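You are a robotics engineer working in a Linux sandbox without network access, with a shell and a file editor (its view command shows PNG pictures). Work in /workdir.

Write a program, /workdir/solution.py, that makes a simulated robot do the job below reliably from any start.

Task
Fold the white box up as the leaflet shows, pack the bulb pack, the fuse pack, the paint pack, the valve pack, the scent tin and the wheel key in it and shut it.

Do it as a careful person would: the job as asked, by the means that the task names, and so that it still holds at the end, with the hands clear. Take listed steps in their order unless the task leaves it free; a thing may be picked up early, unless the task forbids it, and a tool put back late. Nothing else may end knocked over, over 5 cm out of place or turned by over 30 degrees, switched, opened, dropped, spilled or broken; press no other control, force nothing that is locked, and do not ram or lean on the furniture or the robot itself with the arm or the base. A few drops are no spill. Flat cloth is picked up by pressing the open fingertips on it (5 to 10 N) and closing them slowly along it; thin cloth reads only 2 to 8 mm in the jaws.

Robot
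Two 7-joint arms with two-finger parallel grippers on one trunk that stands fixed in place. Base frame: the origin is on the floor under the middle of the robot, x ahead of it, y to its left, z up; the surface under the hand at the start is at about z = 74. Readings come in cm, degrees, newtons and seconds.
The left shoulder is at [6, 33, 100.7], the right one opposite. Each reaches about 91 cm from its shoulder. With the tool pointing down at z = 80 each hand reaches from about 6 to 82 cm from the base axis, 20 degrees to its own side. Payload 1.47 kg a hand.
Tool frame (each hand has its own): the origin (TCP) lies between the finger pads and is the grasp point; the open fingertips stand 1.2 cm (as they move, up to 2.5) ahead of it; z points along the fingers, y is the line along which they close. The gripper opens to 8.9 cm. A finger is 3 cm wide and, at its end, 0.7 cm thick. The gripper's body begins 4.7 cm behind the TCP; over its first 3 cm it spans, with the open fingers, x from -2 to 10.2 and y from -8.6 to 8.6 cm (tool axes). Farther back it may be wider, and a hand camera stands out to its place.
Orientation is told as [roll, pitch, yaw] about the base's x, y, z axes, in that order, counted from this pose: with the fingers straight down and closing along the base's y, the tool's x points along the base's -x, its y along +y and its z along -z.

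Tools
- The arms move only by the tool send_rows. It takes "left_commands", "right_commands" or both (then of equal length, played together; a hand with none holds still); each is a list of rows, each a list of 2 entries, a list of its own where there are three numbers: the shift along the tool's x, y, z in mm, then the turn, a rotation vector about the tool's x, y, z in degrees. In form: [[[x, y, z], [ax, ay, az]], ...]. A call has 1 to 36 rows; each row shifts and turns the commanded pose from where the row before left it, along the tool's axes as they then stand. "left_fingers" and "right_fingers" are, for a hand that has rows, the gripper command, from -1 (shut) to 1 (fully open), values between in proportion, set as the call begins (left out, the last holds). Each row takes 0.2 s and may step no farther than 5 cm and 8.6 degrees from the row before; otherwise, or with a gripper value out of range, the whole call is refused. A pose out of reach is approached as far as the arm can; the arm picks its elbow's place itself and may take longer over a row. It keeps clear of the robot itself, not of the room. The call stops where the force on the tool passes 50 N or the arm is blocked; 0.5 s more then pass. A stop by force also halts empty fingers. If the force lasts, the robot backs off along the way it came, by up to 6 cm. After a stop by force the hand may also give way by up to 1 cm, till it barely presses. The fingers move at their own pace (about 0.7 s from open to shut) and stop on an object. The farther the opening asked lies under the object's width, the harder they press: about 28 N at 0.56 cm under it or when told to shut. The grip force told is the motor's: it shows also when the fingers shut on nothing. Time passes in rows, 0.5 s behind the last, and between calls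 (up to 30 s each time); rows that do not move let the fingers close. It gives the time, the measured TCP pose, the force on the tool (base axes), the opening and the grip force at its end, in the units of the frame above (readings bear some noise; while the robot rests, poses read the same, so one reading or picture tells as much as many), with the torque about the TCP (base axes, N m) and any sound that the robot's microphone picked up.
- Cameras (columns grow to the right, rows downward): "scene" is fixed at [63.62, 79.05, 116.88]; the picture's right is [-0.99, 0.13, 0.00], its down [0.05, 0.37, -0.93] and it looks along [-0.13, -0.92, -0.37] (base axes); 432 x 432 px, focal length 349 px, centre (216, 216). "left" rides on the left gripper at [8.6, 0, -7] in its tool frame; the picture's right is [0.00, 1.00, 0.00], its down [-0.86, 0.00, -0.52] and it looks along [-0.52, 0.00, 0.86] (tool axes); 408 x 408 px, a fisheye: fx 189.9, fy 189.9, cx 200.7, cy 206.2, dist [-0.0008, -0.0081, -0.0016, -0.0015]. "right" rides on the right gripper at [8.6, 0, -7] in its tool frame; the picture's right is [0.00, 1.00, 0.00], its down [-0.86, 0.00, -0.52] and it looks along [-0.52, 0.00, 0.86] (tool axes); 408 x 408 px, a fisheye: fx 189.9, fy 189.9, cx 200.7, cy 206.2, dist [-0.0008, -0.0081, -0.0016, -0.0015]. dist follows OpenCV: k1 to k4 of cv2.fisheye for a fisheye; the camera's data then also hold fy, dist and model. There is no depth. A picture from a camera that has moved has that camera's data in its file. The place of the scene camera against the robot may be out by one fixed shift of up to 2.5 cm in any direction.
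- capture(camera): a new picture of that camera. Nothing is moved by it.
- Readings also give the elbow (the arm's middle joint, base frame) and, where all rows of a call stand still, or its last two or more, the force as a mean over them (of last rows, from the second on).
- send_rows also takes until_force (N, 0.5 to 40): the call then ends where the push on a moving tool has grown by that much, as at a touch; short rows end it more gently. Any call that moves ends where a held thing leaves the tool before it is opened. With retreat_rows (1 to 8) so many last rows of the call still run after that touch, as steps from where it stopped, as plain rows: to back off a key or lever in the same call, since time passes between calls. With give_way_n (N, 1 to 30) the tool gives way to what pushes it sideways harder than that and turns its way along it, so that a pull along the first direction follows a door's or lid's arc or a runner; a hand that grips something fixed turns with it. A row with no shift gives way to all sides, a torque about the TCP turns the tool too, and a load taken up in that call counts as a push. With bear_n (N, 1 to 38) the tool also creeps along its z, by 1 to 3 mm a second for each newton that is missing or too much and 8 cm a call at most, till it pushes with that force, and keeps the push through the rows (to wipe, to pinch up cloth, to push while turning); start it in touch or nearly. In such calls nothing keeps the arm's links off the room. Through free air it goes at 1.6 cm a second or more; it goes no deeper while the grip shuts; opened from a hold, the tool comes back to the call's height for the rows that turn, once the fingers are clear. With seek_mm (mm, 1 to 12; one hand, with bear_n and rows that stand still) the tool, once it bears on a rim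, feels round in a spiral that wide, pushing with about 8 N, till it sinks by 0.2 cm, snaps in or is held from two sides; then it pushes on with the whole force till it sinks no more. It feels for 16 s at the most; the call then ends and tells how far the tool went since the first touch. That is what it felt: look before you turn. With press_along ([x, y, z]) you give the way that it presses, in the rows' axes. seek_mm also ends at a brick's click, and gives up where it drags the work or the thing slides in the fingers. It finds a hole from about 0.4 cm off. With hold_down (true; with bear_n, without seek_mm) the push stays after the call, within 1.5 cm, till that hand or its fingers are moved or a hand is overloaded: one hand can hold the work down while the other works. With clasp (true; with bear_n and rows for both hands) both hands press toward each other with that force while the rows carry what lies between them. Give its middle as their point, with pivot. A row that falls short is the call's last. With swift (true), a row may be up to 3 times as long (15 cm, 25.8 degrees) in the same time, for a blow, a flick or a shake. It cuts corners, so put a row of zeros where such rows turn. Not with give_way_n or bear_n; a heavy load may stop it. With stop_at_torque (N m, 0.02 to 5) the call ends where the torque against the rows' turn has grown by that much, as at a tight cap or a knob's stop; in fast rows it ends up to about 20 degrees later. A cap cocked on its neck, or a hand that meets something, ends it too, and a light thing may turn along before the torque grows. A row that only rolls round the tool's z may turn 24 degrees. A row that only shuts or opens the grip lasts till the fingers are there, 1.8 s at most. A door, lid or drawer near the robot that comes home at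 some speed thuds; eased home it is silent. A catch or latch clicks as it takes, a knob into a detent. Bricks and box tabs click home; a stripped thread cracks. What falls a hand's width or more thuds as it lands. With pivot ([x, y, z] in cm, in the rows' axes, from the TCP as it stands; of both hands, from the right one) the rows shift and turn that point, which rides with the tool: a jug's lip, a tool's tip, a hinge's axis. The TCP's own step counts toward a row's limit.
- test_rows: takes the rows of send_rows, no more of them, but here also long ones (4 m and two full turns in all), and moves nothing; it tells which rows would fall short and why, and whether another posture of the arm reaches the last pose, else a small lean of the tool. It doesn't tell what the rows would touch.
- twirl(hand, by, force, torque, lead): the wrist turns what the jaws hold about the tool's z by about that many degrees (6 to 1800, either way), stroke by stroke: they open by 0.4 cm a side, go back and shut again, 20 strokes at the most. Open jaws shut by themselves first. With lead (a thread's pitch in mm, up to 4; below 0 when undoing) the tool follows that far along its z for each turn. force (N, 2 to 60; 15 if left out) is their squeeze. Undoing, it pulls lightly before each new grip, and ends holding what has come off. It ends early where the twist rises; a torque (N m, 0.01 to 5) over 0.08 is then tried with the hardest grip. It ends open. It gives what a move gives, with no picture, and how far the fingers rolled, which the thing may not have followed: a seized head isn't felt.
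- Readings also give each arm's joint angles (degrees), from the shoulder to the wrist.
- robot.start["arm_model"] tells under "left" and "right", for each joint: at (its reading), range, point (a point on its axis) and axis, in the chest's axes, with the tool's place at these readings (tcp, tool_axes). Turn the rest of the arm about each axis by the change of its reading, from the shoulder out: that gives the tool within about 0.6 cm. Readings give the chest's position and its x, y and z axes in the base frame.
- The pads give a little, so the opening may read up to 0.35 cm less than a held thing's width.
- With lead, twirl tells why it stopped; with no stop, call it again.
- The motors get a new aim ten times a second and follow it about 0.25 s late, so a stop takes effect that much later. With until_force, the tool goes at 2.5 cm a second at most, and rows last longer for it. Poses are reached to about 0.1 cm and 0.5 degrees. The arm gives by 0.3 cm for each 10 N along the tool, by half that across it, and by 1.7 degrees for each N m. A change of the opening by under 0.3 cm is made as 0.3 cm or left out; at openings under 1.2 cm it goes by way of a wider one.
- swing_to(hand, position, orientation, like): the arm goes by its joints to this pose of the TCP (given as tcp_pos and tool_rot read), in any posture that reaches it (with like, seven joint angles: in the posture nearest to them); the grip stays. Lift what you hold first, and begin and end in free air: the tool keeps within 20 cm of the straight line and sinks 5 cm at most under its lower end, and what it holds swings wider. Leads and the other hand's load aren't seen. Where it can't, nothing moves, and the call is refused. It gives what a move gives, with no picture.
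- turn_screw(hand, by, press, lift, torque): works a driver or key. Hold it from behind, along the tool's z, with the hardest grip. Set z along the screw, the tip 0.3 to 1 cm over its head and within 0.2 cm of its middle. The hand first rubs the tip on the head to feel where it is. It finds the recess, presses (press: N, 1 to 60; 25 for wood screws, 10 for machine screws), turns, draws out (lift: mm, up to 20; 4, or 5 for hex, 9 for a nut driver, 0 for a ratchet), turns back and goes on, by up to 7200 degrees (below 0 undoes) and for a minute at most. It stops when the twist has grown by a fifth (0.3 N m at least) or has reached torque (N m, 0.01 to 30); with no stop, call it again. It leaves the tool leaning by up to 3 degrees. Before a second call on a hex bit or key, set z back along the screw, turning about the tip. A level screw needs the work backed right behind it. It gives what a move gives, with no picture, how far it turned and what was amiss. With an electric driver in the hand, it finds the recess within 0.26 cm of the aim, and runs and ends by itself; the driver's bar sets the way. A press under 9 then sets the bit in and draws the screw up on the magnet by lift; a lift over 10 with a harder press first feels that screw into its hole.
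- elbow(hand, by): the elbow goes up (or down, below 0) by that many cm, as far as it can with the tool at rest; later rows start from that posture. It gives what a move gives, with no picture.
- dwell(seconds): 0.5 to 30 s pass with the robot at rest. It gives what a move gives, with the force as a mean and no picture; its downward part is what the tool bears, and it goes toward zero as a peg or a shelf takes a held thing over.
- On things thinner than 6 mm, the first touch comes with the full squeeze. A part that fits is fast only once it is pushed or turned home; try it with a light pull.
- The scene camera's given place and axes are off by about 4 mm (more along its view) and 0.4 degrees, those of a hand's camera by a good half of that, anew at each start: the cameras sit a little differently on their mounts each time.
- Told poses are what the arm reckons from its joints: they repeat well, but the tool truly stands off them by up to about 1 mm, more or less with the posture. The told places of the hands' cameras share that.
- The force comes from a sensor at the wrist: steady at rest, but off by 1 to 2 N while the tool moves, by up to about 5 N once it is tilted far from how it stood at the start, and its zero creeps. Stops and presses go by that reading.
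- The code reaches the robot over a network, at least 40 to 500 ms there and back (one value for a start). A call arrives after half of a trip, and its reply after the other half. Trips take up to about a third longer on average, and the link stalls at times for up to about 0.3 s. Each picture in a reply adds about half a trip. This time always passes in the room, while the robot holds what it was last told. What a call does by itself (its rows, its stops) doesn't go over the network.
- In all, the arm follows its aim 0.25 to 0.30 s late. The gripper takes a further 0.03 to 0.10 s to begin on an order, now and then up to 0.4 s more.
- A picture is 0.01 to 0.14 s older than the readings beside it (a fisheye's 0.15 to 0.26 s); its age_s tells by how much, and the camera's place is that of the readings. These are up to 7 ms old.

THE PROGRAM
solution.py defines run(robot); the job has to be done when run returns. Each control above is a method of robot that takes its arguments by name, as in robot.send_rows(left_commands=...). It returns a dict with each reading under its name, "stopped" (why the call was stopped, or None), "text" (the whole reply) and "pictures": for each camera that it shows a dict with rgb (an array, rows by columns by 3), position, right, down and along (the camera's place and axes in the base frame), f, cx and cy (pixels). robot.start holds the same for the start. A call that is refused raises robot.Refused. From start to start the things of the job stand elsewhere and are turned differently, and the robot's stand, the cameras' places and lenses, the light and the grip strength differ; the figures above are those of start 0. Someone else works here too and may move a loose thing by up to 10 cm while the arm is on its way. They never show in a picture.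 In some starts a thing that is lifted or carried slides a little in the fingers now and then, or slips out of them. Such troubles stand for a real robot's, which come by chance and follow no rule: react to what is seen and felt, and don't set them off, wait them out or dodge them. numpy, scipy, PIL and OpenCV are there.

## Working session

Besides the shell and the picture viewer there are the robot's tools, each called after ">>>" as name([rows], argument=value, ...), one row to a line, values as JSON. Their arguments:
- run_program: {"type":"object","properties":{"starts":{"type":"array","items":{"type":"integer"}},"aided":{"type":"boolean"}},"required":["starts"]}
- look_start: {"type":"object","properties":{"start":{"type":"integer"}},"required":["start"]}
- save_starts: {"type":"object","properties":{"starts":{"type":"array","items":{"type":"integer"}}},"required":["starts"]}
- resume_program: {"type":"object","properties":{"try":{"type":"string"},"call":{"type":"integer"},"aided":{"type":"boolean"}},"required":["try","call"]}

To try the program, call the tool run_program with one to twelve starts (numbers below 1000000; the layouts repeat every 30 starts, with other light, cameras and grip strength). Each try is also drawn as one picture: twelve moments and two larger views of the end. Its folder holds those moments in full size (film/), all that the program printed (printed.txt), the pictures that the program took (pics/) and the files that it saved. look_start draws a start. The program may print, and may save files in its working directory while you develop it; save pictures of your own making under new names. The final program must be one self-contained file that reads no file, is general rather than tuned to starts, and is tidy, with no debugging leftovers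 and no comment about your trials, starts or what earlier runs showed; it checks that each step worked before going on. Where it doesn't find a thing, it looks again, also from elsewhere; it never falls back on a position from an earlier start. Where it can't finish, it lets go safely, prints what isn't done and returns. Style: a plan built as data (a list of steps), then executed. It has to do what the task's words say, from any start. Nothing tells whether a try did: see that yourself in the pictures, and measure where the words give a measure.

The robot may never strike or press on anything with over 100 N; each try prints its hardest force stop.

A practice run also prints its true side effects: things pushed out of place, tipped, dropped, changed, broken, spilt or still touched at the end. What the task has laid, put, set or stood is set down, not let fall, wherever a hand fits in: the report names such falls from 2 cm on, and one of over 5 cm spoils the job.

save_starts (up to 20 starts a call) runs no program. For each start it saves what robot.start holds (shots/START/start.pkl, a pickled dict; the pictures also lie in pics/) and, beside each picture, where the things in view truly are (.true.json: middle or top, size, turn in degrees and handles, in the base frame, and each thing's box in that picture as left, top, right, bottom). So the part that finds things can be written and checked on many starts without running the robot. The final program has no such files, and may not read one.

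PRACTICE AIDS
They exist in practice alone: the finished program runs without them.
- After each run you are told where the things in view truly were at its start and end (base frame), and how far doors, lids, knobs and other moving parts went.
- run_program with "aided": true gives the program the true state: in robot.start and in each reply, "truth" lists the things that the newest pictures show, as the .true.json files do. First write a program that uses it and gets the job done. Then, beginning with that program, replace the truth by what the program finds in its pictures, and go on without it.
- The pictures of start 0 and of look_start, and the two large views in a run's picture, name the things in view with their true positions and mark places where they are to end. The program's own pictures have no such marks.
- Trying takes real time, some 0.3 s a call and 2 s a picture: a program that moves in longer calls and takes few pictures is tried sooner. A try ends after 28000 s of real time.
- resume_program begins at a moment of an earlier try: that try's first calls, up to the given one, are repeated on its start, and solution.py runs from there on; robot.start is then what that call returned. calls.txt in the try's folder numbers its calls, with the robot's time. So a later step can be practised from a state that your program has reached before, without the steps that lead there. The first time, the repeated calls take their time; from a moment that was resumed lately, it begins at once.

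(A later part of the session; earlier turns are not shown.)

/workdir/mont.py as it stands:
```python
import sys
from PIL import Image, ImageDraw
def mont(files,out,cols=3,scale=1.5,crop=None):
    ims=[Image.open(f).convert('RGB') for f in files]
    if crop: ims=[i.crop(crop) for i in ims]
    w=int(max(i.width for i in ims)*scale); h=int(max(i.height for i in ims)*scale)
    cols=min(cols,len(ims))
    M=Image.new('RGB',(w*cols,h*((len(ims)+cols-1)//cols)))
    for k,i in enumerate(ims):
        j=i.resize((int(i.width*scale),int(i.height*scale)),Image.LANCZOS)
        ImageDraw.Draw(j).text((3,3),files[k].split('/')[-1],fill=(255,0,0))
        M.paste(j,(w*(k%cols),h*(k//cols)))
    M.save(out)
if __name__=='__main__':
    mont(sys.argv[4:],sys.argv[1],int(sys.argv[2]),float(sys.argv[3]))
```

```bash
cd /workdir; cat lib.py
```

```text
import numpy as np, cv2, pickle
from scipy.spatial.transform import Rotation as Rot
np.set_printoptions(precision=2, suppress=True, linewidth=200)
X, Y, Z = np.eye(3)
DOWN = np.diag([-1.0, 1.0, -1.0])
SHOULDER = {'left': np.array([6.0, 33.0, 100.7]), 'right': np.array([6.0, -33.0, 100.7])}
SIGN = {'left': 1, 'right': -1}
def vec(*a): return np.array(a, float)
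def unit(a): return np.asarray(a, float) / np.linalg.norm(a)
def rot(axis, deg): return Rot.from_rotvec(unit(axis) * np.radians(deg)).as_matrix()
def heading(deg): return vec(np.cos(np.radians(deg)), np.sin(np.radians(deg)), 0)
def bearing(v): return np.degrees(np.arctan2(v[1], v[0]))
def turn(Ra, Rb): return np.degrees(Rot.from_matrix(Ra.T @ Rb).as_rotvec())
def ahead(gap): return np.sqrt(30.25 - (gap / 2 - 0.895) ** 2) - 2.95
def tool(cam, toward=0, lean=0):
    x = heading(cam)
    return rot(heading(toward + 90), lean) @ np.c_[x, np.cross(-Z, x), -Z]
def split(hand, p, R):
    up = -R[:, 2]; axis = np.cross(Z, up); n = np.linalg.norm(axis)
    swing = axis / n * np.arctan2(n, up[2]) if n > 1e-9 else np.zeros(3)
    cam = bearing(Rot.from_rotvec(-swing).apply(R[:, 0]))
    back = bearing(p - 20 * R[:, 2] - SHOULDER[hand]) + 180
    return swing, back + SIGN[hand] * ((SIGN[hand] * (cam - back)) % 360)
def between(hand, a, b, step, ang):
    (sa, ta), (sb, tb) = split(hand, *a), split(hand, *b)
    if np.linalg.norm(turn(a[1], b[1])) < 20: tb = ta + (tb - ta + 180) % 360 - 180
    n = max(np.linalg.norm(b[0] - a[0]) / step, (np.degrees(np.linalg.norm(sb - sa)) + abs(tb - ta)) / ang)
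    return n, lambda t: (a[0] + (b[0] - a[0]) * t, Rot.from_rotvec(sa + (sb - sa) * t).as_matrix() @ tool(ta + (tb - ta) * t))
def tail(r):
    L = r['text'].split('\n'); i = [k for k, l in enumerate(L) if l.startswith('chest axes')]
    return ' / '.join(L[i[0] + 1:]) if i else ''
class Rig:
    def __init__(s, robot):
        s.r = robot; s.last = robot.start; s.log = []; s.n = 0
        s.aim = {h: s.pose(h) for h in SIGN}; s.gap = {h: None for h in SIGN}; s.T = {}
        s.T.update(truth(robot.start))
    def pose(s, h):
        return vec(*s.last[h + '_tcp_pos']), Rot.from_euler('xyz', s.last[h + '_tool_rot'], degrees=True).as_matrix() @ DOWN
    def force(s, h): return vec(*s.last[h + '_contact_force'])
    def move(s, ways, gap=None, step=4.0, ang=8.0, still=0, **kw):
        cur = {h: s.aim[h] for h in ways}; seq = {h: [] for h in ways}
        for i in range(max(len(w) for w in ways.values())):
            legs = {h: between(h, cur[h], w[min(i, len(w) - 1)] if w else cur[h], step, ang) for h, w in ways.items()}
            k = max(1, int(np.ceil(max(n for n, _ in legs.values()) - 1e-6)))
            for h, (_, f) in legs.items():
                seq[h] += [f(j / k) for j in range(1, k + 1)]; cur[h] = seq[h][-1]
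        for h in ways: seq[h] = (seq[h] or [cur[h]]) + [cur[h]] * still
        N = len(next(iter(seq.values())))
        for a in range(0, N, 36):
            args = dict(kw)
            for h in ways:
                p, R = s.aim[h]; rows = []
                for q, Q in seq[h][a:a + 36]:
                    rows.append([(R.T @ (q - p) * 10).tolist(), turn(R, Q).tolist()]); p, R = q, Q
                args[h + '_commands'] = rows
                if gap is not None: args[h + '_fingers'] = float(np.clip(gap / 4.44 - 1, -1, 1))
                s.aim[h] = (p, R)
            s.last = s.r.send_rows(**args); s.n += 1
            msg = ' / '.join(l for l in s.last['text'].split('\n') if not l.startswith(('t:', 'left_', 'right_', 'chest', 'stops so far', 'left joints allow', 'right joints allow')))
            s.log.append(({h: s.aim[h] for h in SIGN}, {k: v for k, v in s.last.items() if k not in ('pictures', 'text', 'truth')}, kw, msg))
            if msg and 'left the tool' not in msg and not ('until_force' in kw and 'as much as was asked' in msg and '/' not in msg): print('   !!', s.n, msg[:300])
            if 'out of reach' in msg or (s.last['stopped'] and 'until_force' not in kw and 'left the tool' not in msg):
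                s.show('fail', *ways); raise RuntimeError('short')
            if s.last['stopped'] or any(k in kw for k in ('bear_n', 'give_way_n')):
                for h in ways: s.aim[h] = s.pose(h)
                if s.last['stopped']: break
        return s.last
    def go(s, h, *way, **kw): return s.move({h: list(way)}, **kw)
    def rise(s, h, dz, **kw): return s.go(h, (s.aim[h][0] + Z * dz, s.aim[h][1]), **kw)
    def look(s, cam):
        r = s.r.capture(camera=cam); s.n += 1; s.capr = r; s.T.update(truth(r))
        return r['pictures'][cam]
    def show(s, tag, *hands):
        L = s.last
        print(f"[{s.n} {tag}] t={L['t']:.0f}", ' | '.join(f"{h[0]} p{L[h+'_tcp_pos']} F{L[h+'_contact_force']} g{L[h+'_finger_gap']}/{L[h+'_grip_force']}" for h in hands), 'STOP ' + str(L['stopped'])[:40] if L['stopped'] else '')
    def see(s, tag, cam='scene'):
        s.look(cam); print(f'[{s.n} {tag}]', angles(s.capr))
    def bear(s, h, N, rounds=3):
        for _ in range(rounds):
            e = s.force(h) - Z * N
            if np.linalg.norm(e) < 0.15 * N + 1: break
            p, R = s.aim[h]; r = unit((p - SHOULDER[h]) * vec(1, 1, 0))
            d = e * vec(0.035, 0.035, 0.05) + 0.02 * (r * e[2] + Z * (r @ e))
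            s.go(h, (p + d, R), step=0.5)
    def dump(s): pickle.dump(s.log, open('log.pkl', 'wb'))
class Frame:
    """a: away from the robot, v: toward the lid"""
    def __init__(s, centre, lid):
        v = heading(lid); s.side = 1 if v[1] > 0 else -1
        s.c = vec(centre[0], centre[1], 74.0); s.B = np.c_[s.side * np.cross(v, Z), v, Z]
        s.L, s.F = ('left', 'right')[::s.side]
    def at(s, p, R, off=(0, 0, 2.48)):
        return s.c + s.B @ (vec(*p) - R @ vec(*off)), s.B @ R @ np.diag([1.0, s.side, 1.0])
    def loc(s, pose, off=(0, 0, 2.48)):
        return s.B.T @ (pose[0] + pose[1] @ (vec(*off) * vec(1, s.side, 1)) - s.c)
SHORT={'inner wall':'IW','wall top':'WT','front wall':'FW','left front ear':'LFE','left back ear':'LBE','left lid wing':'LW','right front ear':'RFE','right back ear':'RBE','right lid wing':'RW','left side':'LS','right side':'RS','lid flap':'FL','lid':'LID','back wall':'BW'}
def truth(r): return {t['name']: t for t in r.get('truth', [])}
def angles(r):
    T = truth(r); b = T.get('white box')
    return (f"box{b['centre']} y{b['yaw']} t{b['tilt']} " if b else '') + ' '.join(f"{v}={T['white box '+k]['now']:.0f}" for k, v in SHORT.items() if 'white box ' + k in T)
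def true_frame(g):
    b = g.T['white box']; return Frame(b['centre'], b['yaw'] + 90)
def lowest(R):
    return (1.48 * np.clip(-R[2, 0] * 20, -1, 1), 0.52 * np.clip(-R[2, 1] * 20, -1, 1), 2.48)
def press(g, b, h, a, v, R, N, z=0.3, above=7):
    off = lowest(R)
    g.go(h, b.at((a, v, z + above), R, off), b.at((a, v, z + 0.4), R, off), gap=0)
    g.go(h, b.at((a, v, z - 0.05), R, off), step=0.3)
    g.bear(h, N, 4)
def release(g, h, dz=8):
    p, R = g.pose(h); g.go(h, (p + Z * 0.1, R), (p + Z * dz, R))
def park(g, b, h):
    g.go(h, (vec(45, 32 * SIGN[h], 98), tool(180)))
def drag(g, b, goal, N=10):
    spots = {b.F: (0, -6), b.L: (0, 21)}; R = tool(180)
    for h, (a, v) in spots.items(): g.go(h, b.at((a, v, 15), R), gap=0)
    for h, (a, v) in spots.items(): press(g, b, h, a, v, R, N)
    g.show('drag', b.F, b.L)
    pre = {h: g.aim[h][0] - g.pose(h)[0] for h in spots}
    g.move({h: [(goal.at((a, v, 0.3), R)[0] + pre[h], goal.at((a, v, 0.3), R)[1])] for h, (a, v) in spots.items()}, step=1.0, ang=2.5, still=2)
    g.show('dragged', b.F, b.L)
    g.move({h: [(g.pose(h)[0] + Z * 0.1, g.pose(h)[1]), (g.pose(h)[0] + Z * 10, g.pose(h)[1])] for h in spots})
def arc(H, o, w, L, s, par, t0, t1, by=6):
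    e = lambda t: o * np.cos(np.radians(t)) + w * np.sin(np.radians(t))
    n = max(1, int(np.ceil(abs(t1 - t0) / by)))
    return [H + L * e(t) + 0.15 * e(t - 90) - s * e(max(t, par)) for t in np.linspace(t0, t1, n + 1)]
```

```bash
cd /workdir; cat steps.py; echo ------; cat f7.py; echo -----; cat f4.py
```

```text
FLAT = (-1.48, 0, 2.48); FORE = (1.48, 0, 2.48)
def align(g, edge, y):
    b = true_frame(g); goal = Frame((edge + 6.7, y), 90 * b.side)
    for k in range(3):
        if np.linalg.norm(b.c - goal.c) < 0.5 and abs(turn(b.B, goal.B)[2]) < 1.5: break
        la, lb = bearing(b.B[:, 1]), bearing(goal.B[:, 1])
        drag(g, b, Frame(goal.c + 0.2 * (goal.c - b.c), lb + 0.3 * (lb - la))); g.see('dragged', b.F); b = true_frame(g)
    return b
def tip_up(g, b, clamp, lifter, hinge, width, v, vl, reach, top=47):
    g.go(lifter, b.at((-reach - 3, vl, 14), tool(0)))
    press(g, b, clamp, hinge + width - 1.7, v, tool(0), 18)
    R = tool(0, 180, 30); H = vec(hinge, vl, 0.15); L = hinge + reach
    P = lambda t: b.at(H + L * vec(-np.cos(np.radians(t)), 0, np.sin(np.radians(t))) - 2.5 * vec(-0.5, 0, 0.866), R, FORE)
    g.go(lifter, b.at((-reach - 2, vl, 3), R, FORE), b.at((-reach - 1, vl, -2.6), R, FORE), P(-1))
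    g.go(lifter, *[P(t) for t in np.linspace(2, top, 12)], step=2.0, still=20); g.show('tipped', clamp, lifter)
    g.go(lifter, *[P(t) for t in np.linspace(top - 4, -1, 11)], b.at((-reach - 2, vl, -2.6), R, FORE), b.at((-reach - 3, vl, 10), R, FORE), step=3.0)
    p, Q = g.pose(clamp); g.go(clamp, (p + Z * 0.1, Q), (p + Z * 1.6, Q), step=0.3); g.rise(clamp, 8)
def crease(g, b, h, R, H, o, L, s, par, t0, top, limit, wait, squeeze=0.0):
    F0 = g.force(h); FLAT = (-1.48 * o[0], 0, 2.48)
    way = []
    for t in np.arange(t0, 125.1, (125 - t0) / 20):
        way.append(arc(H, o, Z, L, s(t), par, t, t)[0] - o * squeeze * np.clip((70 - t) / 40, 0, 1))
    g.go(h, *[b.at(p, R, FLAT) for p in way])
    t = 125
    while True:
        d = b.loc(g.pose(h), FLAT) - H; got = np.degrees(np.arctan2(d[2], d @ o)) + 2.5; F = np.linalg.norm(g.force(h) - F0)
        if got >= top - 2 or F > limit or t > top + 15: break
        t += min(8, top - got + 1); g.go(h, b.at(arc(H, o, Z, L, s(t), par, t, t)[0], R, FLAT))
    print('   crease', g.n, 'aim %.0f got %.0f F %.1f' % (t, got, F))
    g.last = g.r.dwell(seconds=wait); g.n += 1
    g.go(h, *[b.at(p, R, FLAT) for p in arc(H, o, Z, L, s(90), par, t, 60, by=12)[1:]], b.at(H + o * 4 + Z * 11, R, FLAT))
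def far_side(g, b):
    press(g, b, b.L, -1, 1, tool(60, 120, 20), 25)
    h = b.F; R = tool(0, -90, 10); H = vec(10.16, 0, 0.15)
    g.go(h, b.at((16, 0, 8), R, FLAT), b.at((16, 0, 0.4), R, FLAT), b.at((14.3, 0, 0.4), R, FLAT))
    crease(g, b, h, R, H, X, 4.8, lambda t: 1.3, 90, 19, 140, 10, 20, 0.45)
    g.see('far side', h); release(g, b.L, 12)
def near_side(g, b):
    h = b.L; R = tool(0, 180, 30); H = vec(-10.16, 2, 0.15)
    g.go(h, b.at((-17, 2, 10), R, FORE))
    press(g, b, b.F, 2, -1, tool(0, -70, 20), 25)
    g.go(h, b.at((-17, 2, 4), R, FORE), b.at((-15, 2, -2.0), R, FORE))
    crease(g, b, h, R, H, -X, 4.8, lambda t: np.interp(t, (20, 50), (2.0, 1.3)), 60, -5, 140, 10, 20)
    g.see('near side', h)
def ear(g, b, h, sa, sv, top=145, wait=5):
    R = tool(0, 90 * sv, 12); H = vec(sa * 10.45, sv * 7.83, 2.0)
    def P(t, z=0):
        e = sv * Y * np.cos(np.radians(t)) - sa * X * np.sin(np.radians(t)); n = sa * X * np.cos(np.radians(t)) + sv * Y * np.sin(np.radians(t))
        c = H + Z * z + 3.6 * e + n * (0.15 + 1.48 * abs(n[0]) + 0.7 * abs(n[1]))
        c[0] -= sa * 0.6 * np.clip(t / 40, 0, 1) * np.clip((130 - t) / 40, 0, 1)
        return b.at(c, R)
    g.go(h, P(-40, 7), P(-40), gap=0)
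    g.go(h, *[P(t) for t in np.linspace(-30, top, 18)], still=int(wait * 5)); 
    g.go(h, *[P(t) for t in np.linspace(top - 15, 0.4 * top, 6)], P(0.4 * top, 8)); g.see('ear free', h)
def run(robot):
    g = Rig(robot)
    try: main(g)
    except RuntimeError as e: print('ERR', e); g.see('err')
    finally: g.dump()

BACK = (0, -0.52, 2.48)
def corner_lift(g, b, v, L, top, a_end, wait, s=1.6):
    h = b.F; R = tool(0, -90, 35)
    out = 5 * (v > -10)
    g.go(h, b.at((-9.4, v - L - 3 - out, 8), R, BACK), b.at((-9.4, v - L - 1.6 - out, -1.8), R, BACK), gap=0)
    P = lambda t: b.at(arc(vec(np.interp(t, (36, 75), (-9.4, a_end)), v, 0.15), -Y, Z, L, np.interp(t, (20, 55), (s, 1.2)), 55, t, t)[0], R, BACK)
    g.go(h, *[P(t) for t in np.linspace(-6, top, 24)], step=1.5, still=2); g.show('lifted', h, b.L); g.see('lifted', b.L)
    g.last = g.r.dwell(seconds=wait); g.n += 1
    back = b.at((a_end, v - L - 3, 8), R, BACK)
    g.go(h, *[b.at(p, R, BACK) for p in arc(vec(a_end, v, 0.15), -Y, Z, L, 1.2, 55, top, 0.4 * top, by=12)[1:]], back); g.see('free', b.L)
def precrease(g, b):
    R = tool(0, 90, 45)
    g.go(b.F, b.at((-9.4, -22, 12), tool(0, -90, 35)))
    press(g, b, b.L, 1.0, -10.3, R, 30); g.show('hold', b.L)
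    corner_lift(g, b, -13.1, 5.05, 135, -6, 10)
    release(g, b.L, 10)
def raise_front(g, b):
    press(g, b, b.L, -1, 2, tool(-20, 90, 35), 30)
    corner_lift(g, b, -8.16, 4.95, 88, -1, 5)
def roll(g, b):
    h = b.F
    P = lambda v, z, lean, gap: b.at((0, v, z), tool(0, -90, lean), (0, gap / 2, ahead(gap)))
    g.go(h, P(-16, 3.7, 45, 3.7), gap=3.7)
    for v, z, lean, gap in ((-8.45, 3.7, 45, 3.7), (-8.45, 3.7, 30, 3.7), (-8.45, 3.7, 22, 3.7), (-8.45, 3.6, 14, 3.7), (-8.45, 3.3, 5, 3.7), (-8.45, 2.8, 0, 3.5), (-8.4, 2.2, 0, 2.9), (-8.35, 1.6, 0, 2.0)):
        g.go(h, P(v, z, lean, gap), gap=gap, step=1.0, ang=4)
        g.show('roll', h); g.see('', b.L)
        if g.force(h)[2] > 22: raise RuntimeError('jam')
    g.go(h, g.pose(h), gap=0, still=6); g.show('squeeze', h); g.see('', b.L)
    g.go(h, g.aim[h], gap=3, still=3); g.rise(h, 8); g.see('open', b.L); g.see('open', b.F)
def sync(g):
    for h in SIGN:
        if g.force(h)[2] > 8: g.rise(h, 4, still=2); g.aim[h] = g.pose(h)
def precrease3(g, b):
    R = tool(0, 90, 45)
    g.go(b.F, b.at((-9.4, -22, 12), tool(0, -90, 35)))
    press(g, b, b.L, 1.0, -13.5, R, 28); g.show('hold', b.L)
    corner_lift(g, b, -13.62, 4.53, 58, -9.4, 0.5)
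    release(g, b.L, 1.5)
    press(g, b, b.L, 1.0, -10.9, R, 28, above=1); g.show('hold', b.L)
    corner_lift(g, b, -13.62, 4.53, 140, -6, 10)
    release(g, b.L, 10)
def die(g, b, vi, zi, zo, vo=-8.45, a=0, **kw):
    gap = np.hypot(vi - vo, zi - zo); lean = np.degrees(np.arctan2(zi - zo, vi - vo))
    g.go(b.F, b.at((a, vo, zo), tool(0, -90, lean), (0, gap / 2, ahead(gap))), gap=gap, **kw)
def roll(g, b):
    h = b.F
    die(g, b, -12.6, 7.4, 3.8, -16)
    for vi, zi, zo in ((-4.9, 7.3, 3.8), (-4.5, 6.75, 3.8), (-4.45, 5.75, 3.8), (-4.64, 4.8, 3.7), (-5.05, 3.93, 3.5), (-5.4, 3.24, 3.24), (-5.7, 2.54, 2.54), (-6.0, 1.86, 1.86), (-6.5, 1.7, 1.7), (-7.0, 1.7, 1.7)):
        die(g, b, vi, zi, zo, step=1.0, ang=4, still=1)
        g.show('roll', h); g.see('', b.L)
        if g.force(h)[2] > 22: raise RuntimeError('jam')
    g.go(h, b.at((0, -7.85, 1.6), tool(0)), gap=0, still=6); g.show('squeeze', h); g.see('', b.L)
def die(g, b, vi, zi, zo, vo=-8.45, a=0, **kw):
    gap = np.hypot(vi - vo, zi - zo); lean = np.degrees(np.arctan2(zi - zo, vi - vo))
    for k in range(3):
        g.go(b.F, b.at((a, vo, zo), tool(0, -90, lean), (0, gap / 2, ahead(gap))), gap=gap if k == 0 else None, **kw)
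        if not g.last['stopped']: break
def precrease2(g, b, top=112, wait=8):
    R = tool(0, 90, 45)
    g.go(b.F, b.at((-9.4, -22, 12), tool(0, -90, 35)))
    press(g, b, b.L, 1.0, -10.8, R, 30); g.show('hold', b.L)
    corner_lift(g, b, -13.1, 5.05, top, -6, wait)
    release(g, b.L, 10)
def roll2(g, b, a=0):
    h = b.F
    die(g, b, -12.6, 7.4, 3.8, -16, a=a)
    for vi, zi, zo in ((-4.9, 7.4, 3.8), (-4.35, 6.15, 3.7), (-4.3, 5.1, 3.5), (-4.4, 4.15, 3.2), (-4.7, 3.35, 3.0), (-5.05, 2.5, 2.5), (-5.3, 1.55, 1.55), (-5.8, 1.1, 1.1)):
        die(g, b, vi, zi, zo, a=a, step=1.0, ang=4, still=1)
        g.show('roll', h); g.see('', b.L)
        if g.force(h)[2] > 22: raise RuntimeError('jam')
def said(g): print('      ', [l for l in g.last['text'].split('\n') if not l.startswith(('t:', 'left_', 'right_', 'chest'))])

def far_wing(g, b):
    press(g, b, b.F, -1, 21, tool(-60, -120, 20), 28)
    h = b.L; R = tool(0, 90, 10); H = vec(9.7, 21.5, 0.15)
    g.go(h, b.at((15, 21.5, 8), R, FLAT), b.at((15, 21.5, 0.4), R, FLAT), b.at((13.0, 21.5, 0.4), R, FLAT))
    crease(g, b, h, R, H, X, 3.9, lambda t: 1.2, 90, 22, 153, 16, 12, 0.45)
    g.see('far wing', h); release(g, b.F, 3)
def near_wing(g, b):
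    h = b.L; R = tool(0, 180, 30); H = vec(-9.7, 23, 0.15)
    press(g, b, b.F, 1, 21, tool(0, -80, 25), 28, above=2)
    g.go(h, b.at((5, 34, 14), tool(0, 90, 10)), b.at((-16, 30, 12), R, FORE), b.at((-16, 23, 4), R, FORE), b.at((-13.6, 23, -2.0), R, FORE))
    crease(g, b, h, R, H, -X, 3.9, lambda t: np.interp(t, (20, 50), (1.8, 1.2)), 60, -5, 153, 16, 12)
    g.see('near wing', h)
def flap(g, b, a0=-8.7):
    h = b.L; R = tool(0, 90, 35); off = (0, 0.52, 2.48); v = 28.27; L = 3.9
    g.go(h, b.at((a0, v + L + 3, 10), R, off), b.at((a0, v + L + 1.6, -1.8), R, off))
    P = lambda t: b.at(arc(vec(np.interp(t, (40, 80), (a0, 0)), v, 0.15), Y, Z, L, np.interp(t, (20, 55), (1.6, 1.1)), 55, t, t)[0], R, off)
    g.go(h, *[P(t) for t in np.linspace(-6, 140, 28)], step=1.5); g.show('lifted', h, b.F)
    for t in range(148, 185, 8):
        g.go(h, P(t)); g.show('more', h)
        if np.linalg.norm(g.force(h)) > 13: break
    g.see('lifted', b.F)
    g.last = g.r.dwell(seconds=12); g.n += 1
    g.go(h, *[b.at(p, R, off) for p in arc(vec(0, v, 0.15), Y, Z, L, 1.1, 55, t, 60, by=12)[1:]], b.at((0, v + 7, 8), R, off)); g.see('free', b.F)
def flap(g, b, a0=-8.5):
    h = b.L; R = tool(0, 90, 35); off = (0, 0.52, 2.48); v = 28.27; L = 3.9
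    g.go(h, b.at((a0, v + L + 3, 10), R, off), b.at((a0, v + L + 1.6, -1.8), R, off))
    P = lambda t, a: b.at(arc(vec(a, v, 0.15), Y, Z, L, np.interp(t, (20, 55), (1.6, 1.1)), 55, t, t)[0], R, off)
    g.go(h, *[P(t, a0) for t in np.linspace(-6, 66, 12)], step=1.5, still=8); g.show('lifted', h, b.F); g.see('lifted', b.F)
    g.go(h, P(45, a0), P(20, a0), b.at((a0, v + L + 1.5, 1.0), R, off), b.at((0.5, v + L + 1.5, 1.0), R, off), b.at((0.5, v + L + 1.0, 0.4), R, off)); g.see('round', b.F)
    g.go(h, *[P(t, 0.5) for t in np.linspace(24, 140, 22)], step=1.5); g.show('lifted', h, b.F)
    for t in range(148, 190, 8):
        g.go(h, P(t, 0.5)); g.show('more', h)
        if np.linalg.norm(g.force(h)) > 11: break
    g.see('lifted', b.F)
    g.last = g.r.dwell(seconds=10); g.n += 1
    g.go(h, *[b.at(p, R, off) for p in arc(vec(0.5, v, 0.15), Y, Z, L, 1.1, 55, t, 70, by=12)[1:]], b.at((0, v + 6, 8), R, off)); g.see('free', b.F)
def back_wall(g, b, a0=-8.5):
    h = b.L; R = tool(0, 90, 35); off = (0, 0.52, 2.48); L = 20.1
    g.go(h, b.at((a0, 32, 8), R, off))
    g.go(b.F, b.at((-2, -3, 14), tool(0, -90, 28)))
    press(g, b, b.F, -3, -2, tool(0, -90, 28), 25)
    g.go(h, b.at((a0, 31, -1.8), R, off))
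    P = lambda t: b.at(arc(vec(a0, 8.16, 0.15), Y, Z, L, np.interp(t, (0, 30), (1.8, 2.3)), 55, t, t)[0], R, off)
    g.go(h, *[P(t) for t in np.linspace(-1, 100, 24)], step=2.0, still=2); g.show('raised', h, b.F); g.see('raised', b.F)
    g.last = g.r.dwell(seconds=8); g.n += 1
    g.go(h, *[P(t) for t in np.linspace(95, 35, 8)], b.at((a0, 32, 14), R, off)); g.see('free', b.F)
    release(g, b.F, 10)
def shift(g, b, goal):
    h = b.F; R = tool(0)
    g.go(h, b.at((0, -7.83, 9), R), gap=4); g.go(h, b.at((0, -7.83, 2.2), R)); g.go(h, g.aim[h], gap=0.5, still=5); g.show('grip', h)
    g.go(h, goal.at((0, -7.83, 2.2), R), step=1.0, ang=3); g.show('moved', h)
    g.go(h, g.aim[h], gap=4, still=3); g.rise(h, 8)
def shut(g, b):
    h = b.L; R = tool(0, 90, 35); off = (0, 0.52, 2.48)
    P = lambda t: b.at(arc(vec(0, 8.16, 0.15), Y, Z, 20.1, 2.3, 55, t, t)[0], R, off)
    Q = lambda t: b.at(arc(vec(0, 8.16, 4.96), Y, Z, 15.3, 2.4, 55, t, t)[0], R, off if t < 125 else lowest(R))
    g.go(h, b.at((0, 32, 14), R, off), P(35), gap=0)
    press(g, b, b.F, 0, -7.95, tool(0, -90, 40), 18, z=5.1, above=4); g.show('fence', b.F)
    g.go(h, *[P(t) for t in np.linspace(40, 90, 10)], step=2.0); g.show('up', h); g.see('up', b.F)
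    t0 = 90
    for t in (115, 130, 145, 160, 167, 172):
        g.go(h, *[Q(u) for u in np.linspace(t0, t, 5)[1:]], step=1.2); t0 = t; g.show('shut %d' % t, h, b.F); g.see('', b.F)
        if np.linalg.norm(g.force(h)) > 15: raise RuntimeError('jam')
    p, Rf = g.pose(b.F); g.go(b.F, (p + Z * 0.1, Rf), (p + Z * 1.5 - b.B[:, 1] * 3, Rf), (p + Z * 5 - b.B[:, 1] * 8, Rf))
    for t in (176, 180, 182, 184):
        g.go(h, Q(t), step=0.5, still=1); g.show('shut %d' % t, h); g.see('', b.F)
        if g.force(h)[2] > 15: break
    release(g, h, 6); g.see('free', b.F); g.last = g.r.dwell(seconds=10); g.see('free', b.F)
------
def main(g):
    b = true_frame(g); sync(g)
    press(g, b, b.F, 0.5, 21, tool(0, -80, 25), 28, above=2)
    flap(g, b); release(g, b.F, 10); b = true_frame(g)
    back_wall(g, b); b = true_frame(g)
    shift(g, b, Frame(b.c + X * 4.5, 90)); g.see('moved', b.F); b = true_frame(g)
    shut(g, b); g.see('end')
-----
def main(g):
    b = true_frame(g)
    tip_up(g, b, b.F, b.L, 10.16, 4.8, -1, 3, 14.95); g.see('tip', b.F); b = true_frame(g)
    g.go(b.F, b.at((16,-8,12),tool(0)))
    far_side(g, b); b = true_frame(g)
    near_side(g, b)
    g.go(b.L, b.at((-12,14,14),tool(0,90,12)))
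    ear(g,b,b.L,-1,1); ear(g,b,b.L,1,1)
    release(g,b.F,12); g.go(b.F, b.at((0,-14,14),tool(0)))
    press(g, b, b.L, 0, 2, tool(0, 90, 20), 25)
    ear(g,b,b.F,1,-1); ear(g,b,b.F,-1,-1)
    g.go(b.F, b.at((0,-18,14),tool(0)))
    release(g,b.L,12); g.see('end'); g.see('end',b.F)
```

```bash
cd /workdir; head -80 runs/038_start28/printed.txt | cut -c1-260; ls runs/038_start28 runs/038_start28/film runs/038_start28/pics
```

```text
[7 lifted] t=489 l p[38.92, 23.1, 78.42] F[-0.8, 3.6, -0.8] g0.0/16.1 | r p[46.64, 11.92, 76.59] F[-1.2, 0.1, 23.4] g0.0/16.4 
[8 lifted] box[47.2, -8.9, 74.2] y0.0 t0 LBE=82 LW=90 RBE=84 RW=94 LS=89 FL=58 LID=0 BW=-0
[10 round] box[47.2, -8.9, 74.2] y0.0 t0 LBE=82 LW=90 RBE=84 RW=94 LS=89 FL=21 LID=0 BW=-0
[11 lifted] t=496 l p[47.96, 19.78, 78.01] F[-0.5, 2.4, 4.7] g0.0/16.9 | r p[46.68, 11.84, 76.6] F[-1.1, -0.9, 23.7] g0.0/15.9 
[12 more] t=497 l p[47.96, 19.46, 77.76] F[0.0, 2.1, 5.2] g0.0/16.1 
[13 more] t=498 l p[47.95, 19.2, 77.43] F[0.4, 1.8, 5.8] g0.0/13.9 
[14 more] t=499 l p[47.95, 19.05, 77.19] F[-0.3, 1.1, 7.7] g0.0/16.3 
[15 more] t=500 l p[47.95, 18.91, 76.89] F[0.8, -0.6, 8.0] g0.0/16.6 
[16 more] t=501 l p[47.95, 18.83, 76.63] F[0.2, 0.0, 10.4] g0.0/16.3 
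[17 more] t=502 l p[47.94, 18.83, 76.59] F[-1.9, 2.2, 17.8] g0.0/16.4 
[18 lifted] box[47.2, -9.0, 74.2] y0.0 t0 LBE=82 LW=90 RBE=84 RW=94 LS=89 FL=172 LID=0 BW=-0
[21 free] box[47.2, -9.0, 74.2] y0.0 t0 LBE=82 LW=90 RBE=84 RW=94 LS=89 FL=103 LID=0 BW=-0
[29 raised] t=532 l p[38.71, -1.97, 93.41] F[-0.2, 0.2, 0.0] g0.0/15.9 | r p[44.79, -11.63, 77.94] F[-0.4, -1.6, 24.1] g0.0/16.0 
[30 raised] box[47.5, -8.9, 74.1] y1.0 t0 IW=89 WT=90 FW=89 LBE=82 RBE=84 LS=89 RS=89 BW=5
[33 free] box[47.6, -8.9, 74.1] y1.0 t0 IW=89 WT=90 FW=89 LBE=82 LS=89 RS=89 FL=84 BW=4
[37 grip] t=550 r p[47.79, -16.77, 78.66] F[0.4, -0.7, 0.2] g0.95/9.9 
[38 moved] t=552 r p[52.17, -16.75, 78.68] F[0.1, -0.3, -0.2] g0.95/10.2 
[41 moved] box[51.9, -8.9, 74.1] y0.0 t0 IW=90 WT=89 FW=89 LW=90 RBE=84 LS=89 RS=89 FL=84
[48 fence] t=564 r p[51.18, -18.1, 79.25] F[0.1, -0.5, -0.1] g0.0/16.5 
[49 up] t=568 l p[51.98, 1.23, 93.53] F[-0.5, 0.2, 0.0] g0.0/16.4 
[50 up] box[51.7, -12.4, 74.1] y0.0 t0 IW=90 WT=89 FW=89 LBE=82 RFE=90 LS=89 RS=89 FL=94
[51 shut 115] t=570 l p[51.97, -4.21, 92.31] F[0.0, 0.3, 0.3] g0.0/16.3 | r p[51.19, -18.1, 79.27] F[0.1, -0.4, -0.1] g0.0/16.4 
[52 ] box[51.7, -12.4, 74.1] y0.0 t0 IW=90 WT=89 FW=89 LBE=82 RFE=90 RBE=84 LS=89 RS=89
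[53 shut 130] t=572 l p[51.89, -7.87, 91.12] F[-0.5, 0.2, 0.3] g0.0/16.8 | r p[51.19, -18.1, 79.27] F[0.1, -0.5, -0.1] g0.0/16.3 
[54 ] box[51.7, -12.4, 74.1] y0.0 t0 IW=90 WT=89 FW=89 LBE=82 RFE=90 RBE=84 LS=89 RS=89
[55 shut 145] t=574 l p[51.94, -10.18, 88.71] F[-0.2, -0.1, 0.3] g0.0/16.5 | r p[51.19, -18.09, 79.27] F[0.1, -0.4, 0.0] g0.0/16.2 
[56 ] box[51.7, -12.4, 74.1] y0.0 t0 IW=90 WT=89 FW=89 LBE=82 RFE=90 RBE=84 LS=89 RS=89
[57 shut 160] t=576 l p[51.92, -11.76, 85.7] F[-0.4, 0.0, 0.1] g0.0/16.0 | r p[51.19, -18.1, 79.26] F[0.0, -0.4, -0.1] g0.0/16.1 
[58 ] box[51.7, -12.4, 74.1] y0.0 t0 IW=90 WT=89 FW=89 LBE=82 RFE=90 RBE=84 LS=89 RS=89
[59 shut 167] t=577 l p[51.96, -12.21, 84.22] F[-0.5, 0.1, 0.4] g0.0/16.5 | r p[51.19, -18.1, 79.27] F[0.0, -0.3, 0.0] g0.0/16.1 
[60 ] box[51.7, -12.4, 74.1] y0.0 t0 IW=90 WT=89 FW=89 LBE=82 RFE=90 RBE=84 LS=89 RS=89
[61 shut 172] t=579 l p[51.94, -12.41, 83.14] F[-0.5, 0.1, 0.3] g0.0/16.5 | r p[51.19, -18.1, 79.27] F[0.0, -0.4, -0.1] g0.0/16.7 
[62 ] box[51.7, -12.4, 74.1] y0.0 t0 IW=90 WT=89 FW=89 LBE=82 RFE=90 RBE=84 LS=89 RS=89
[64 shut 176] t=582 l p[51.89, -12.57, 82.23] F[-0.2, 0.3, 0.3] g0.0/15.9 
[65 ] box[51.7, -14.2, 74.1] y0.0 t0 IW=90 WT=89 FW=89 LBE=82 RBE=83 LS=89 RS=89 BW=6
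[66 shut 180] t=584 l p[51.94, -12.54, 81.34] F[-0.2, 0.0, 0.3] g0.0/15.9 
[67 ] box[51.7, -14.2, 74.1] y0.0 t0 IW=90 WT=89 FW=89 LBE=82 RBE=83 LS=89 RS=89 BW=6
[68 shut 182] t=585 l p[51.93, -12.55, 80.9] F[-0.1, 0.1, 0.3] g0.0/15.7 
[69 ] box[51.7, -14.2, 74.1] y0.0 t0 IW=90 WT=89 FW=89 LBE=82 RBE=83 LS=89 RS=89 BW=6
[70 shut 184] t=586 l p[51.92, -12.53, 80.4] F[-0.2, 0.0, 0.0] g0.0/16.0 
[71 ] box[51.7, -14.2, 74.1] y0.0 t0 IW=90 WT=89 FW=89 LBE=82 RBE=83 LS=89 RS=89 BW=6
[73 free] box[51.7, -14.2, 74.1] y0.0 t0 IW=90 WT=89 FW=89 LBE=82 RBE=83 LS=89 RS=89 BW=6
[74 free] box[51.7, -14.2, 74.1] y0.0 t0 IW=90 WT=89 FW=89 LBE=82 RBE=83 LS=89 RS=89 BW=6
[75 end] box[51.7, -14.2, 74.1] y0.0 t0 IW=90 WT=89 FW=89 LBE=82 RBE=83 LS=89 RS=89 LID=26 BW=6
runs/038_start28:
calls.txt
film
film.png
log.pkl
pics
printed.txt
solution.py

runs/038_start28/film:
00_368s.png
01_390s.png
02_415s.png
03_440s.png
04_472s.png
05_497s.png
06_497s.png
07_524s.png
08_553s.png
09_583s.png
10_599s.png
11_599s.png

runs/038_start28/pics:
292_left.json
292_left.png
300_right.json
300_right.png
302_right.json
302_right.png
311_right.json
311_right.png
314_right.json
314_right.png
324_right.json
324_right.png
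327_right.json
327_right.png
336_right.json
336_right.png
345_right.json
345_right.png
347_right.json
347_right.png
349_right.json
349_right.png
351_right.json
351_right.png
353_right.json
353_right.png
355_right.json
355_right.png
357_right.json
357_right.png
361_right.json
361_right.png
363_right.json
363_right.png
365_right.json
365_right.png
367_right.json
367_right.png
369_right.json
369_right.png
371_right.json
371_right.png
372_scene.json
372_scene.png
```

View /workdir/runs/038_start28/film.png

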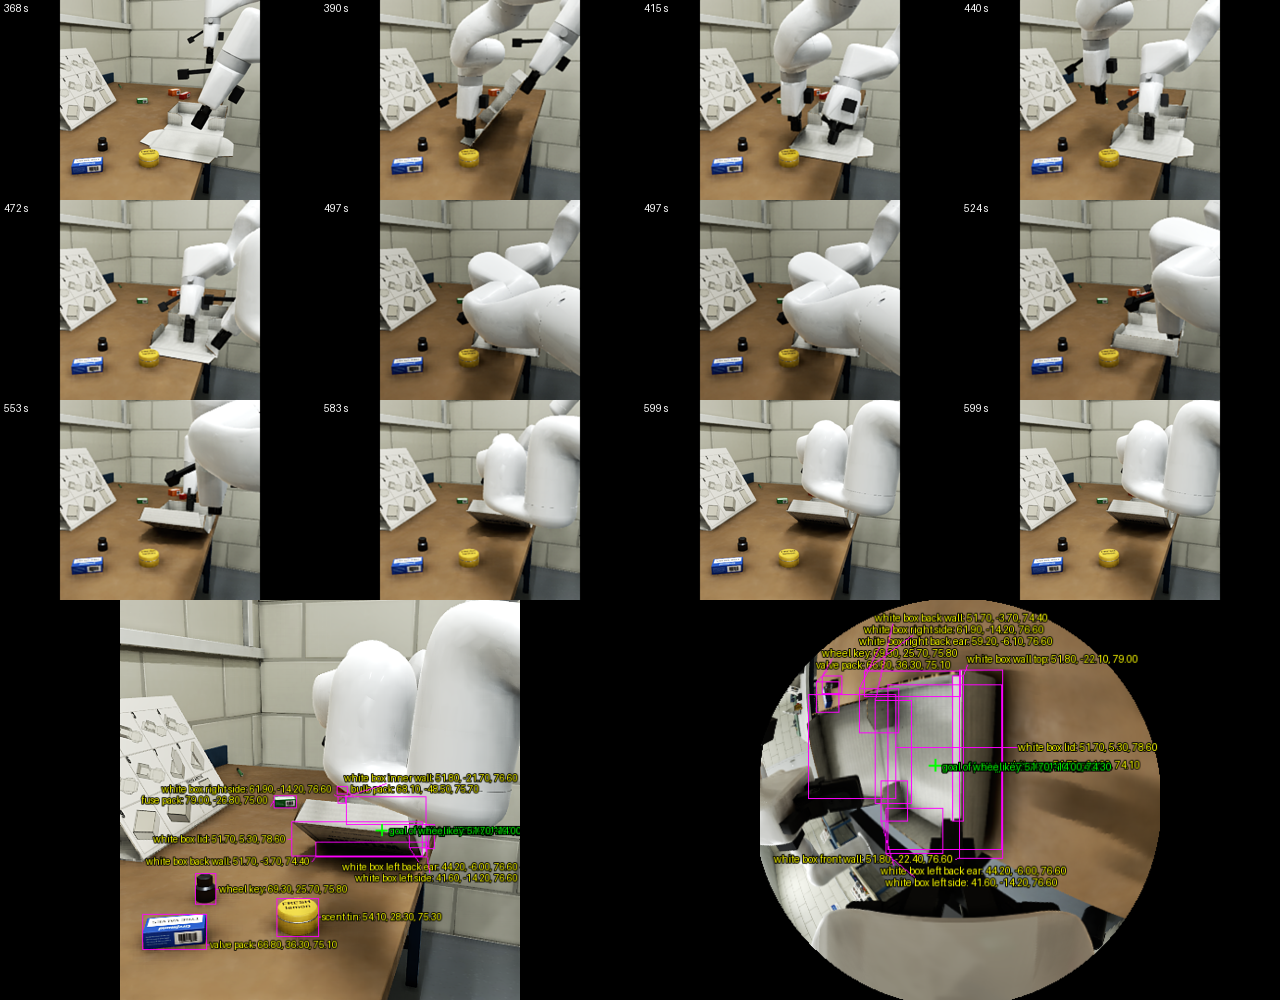

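```bash
cd /workdir; python mont.py tmp/m.png 3 1.0 runs/038_start28/pics/314_right.png runs/038_start28/pics/324_right.png runs/038_start28/pics/327_right.png runs/038_start28/film/07_524s.png runs/038_start28/film/08_553s.png runs/038_start28/film/09_583s.png; sed -n 305,350p runs/038_start28/calls.txt | cut -c1-150
```

```text
305 582.5 s send_rows
306 582.7 s capture
307 584.0 s send_rows
308 584.1 s capture
309 585.2 s send_rows
310 585.3 s capture
311 586.5 s send_rows
312 586.6 s capture
313 588.0 s send_rows
314 588.1 s capture
315 598.7 s dwell
316 598.9 s capture
317 599.0 s capture
```

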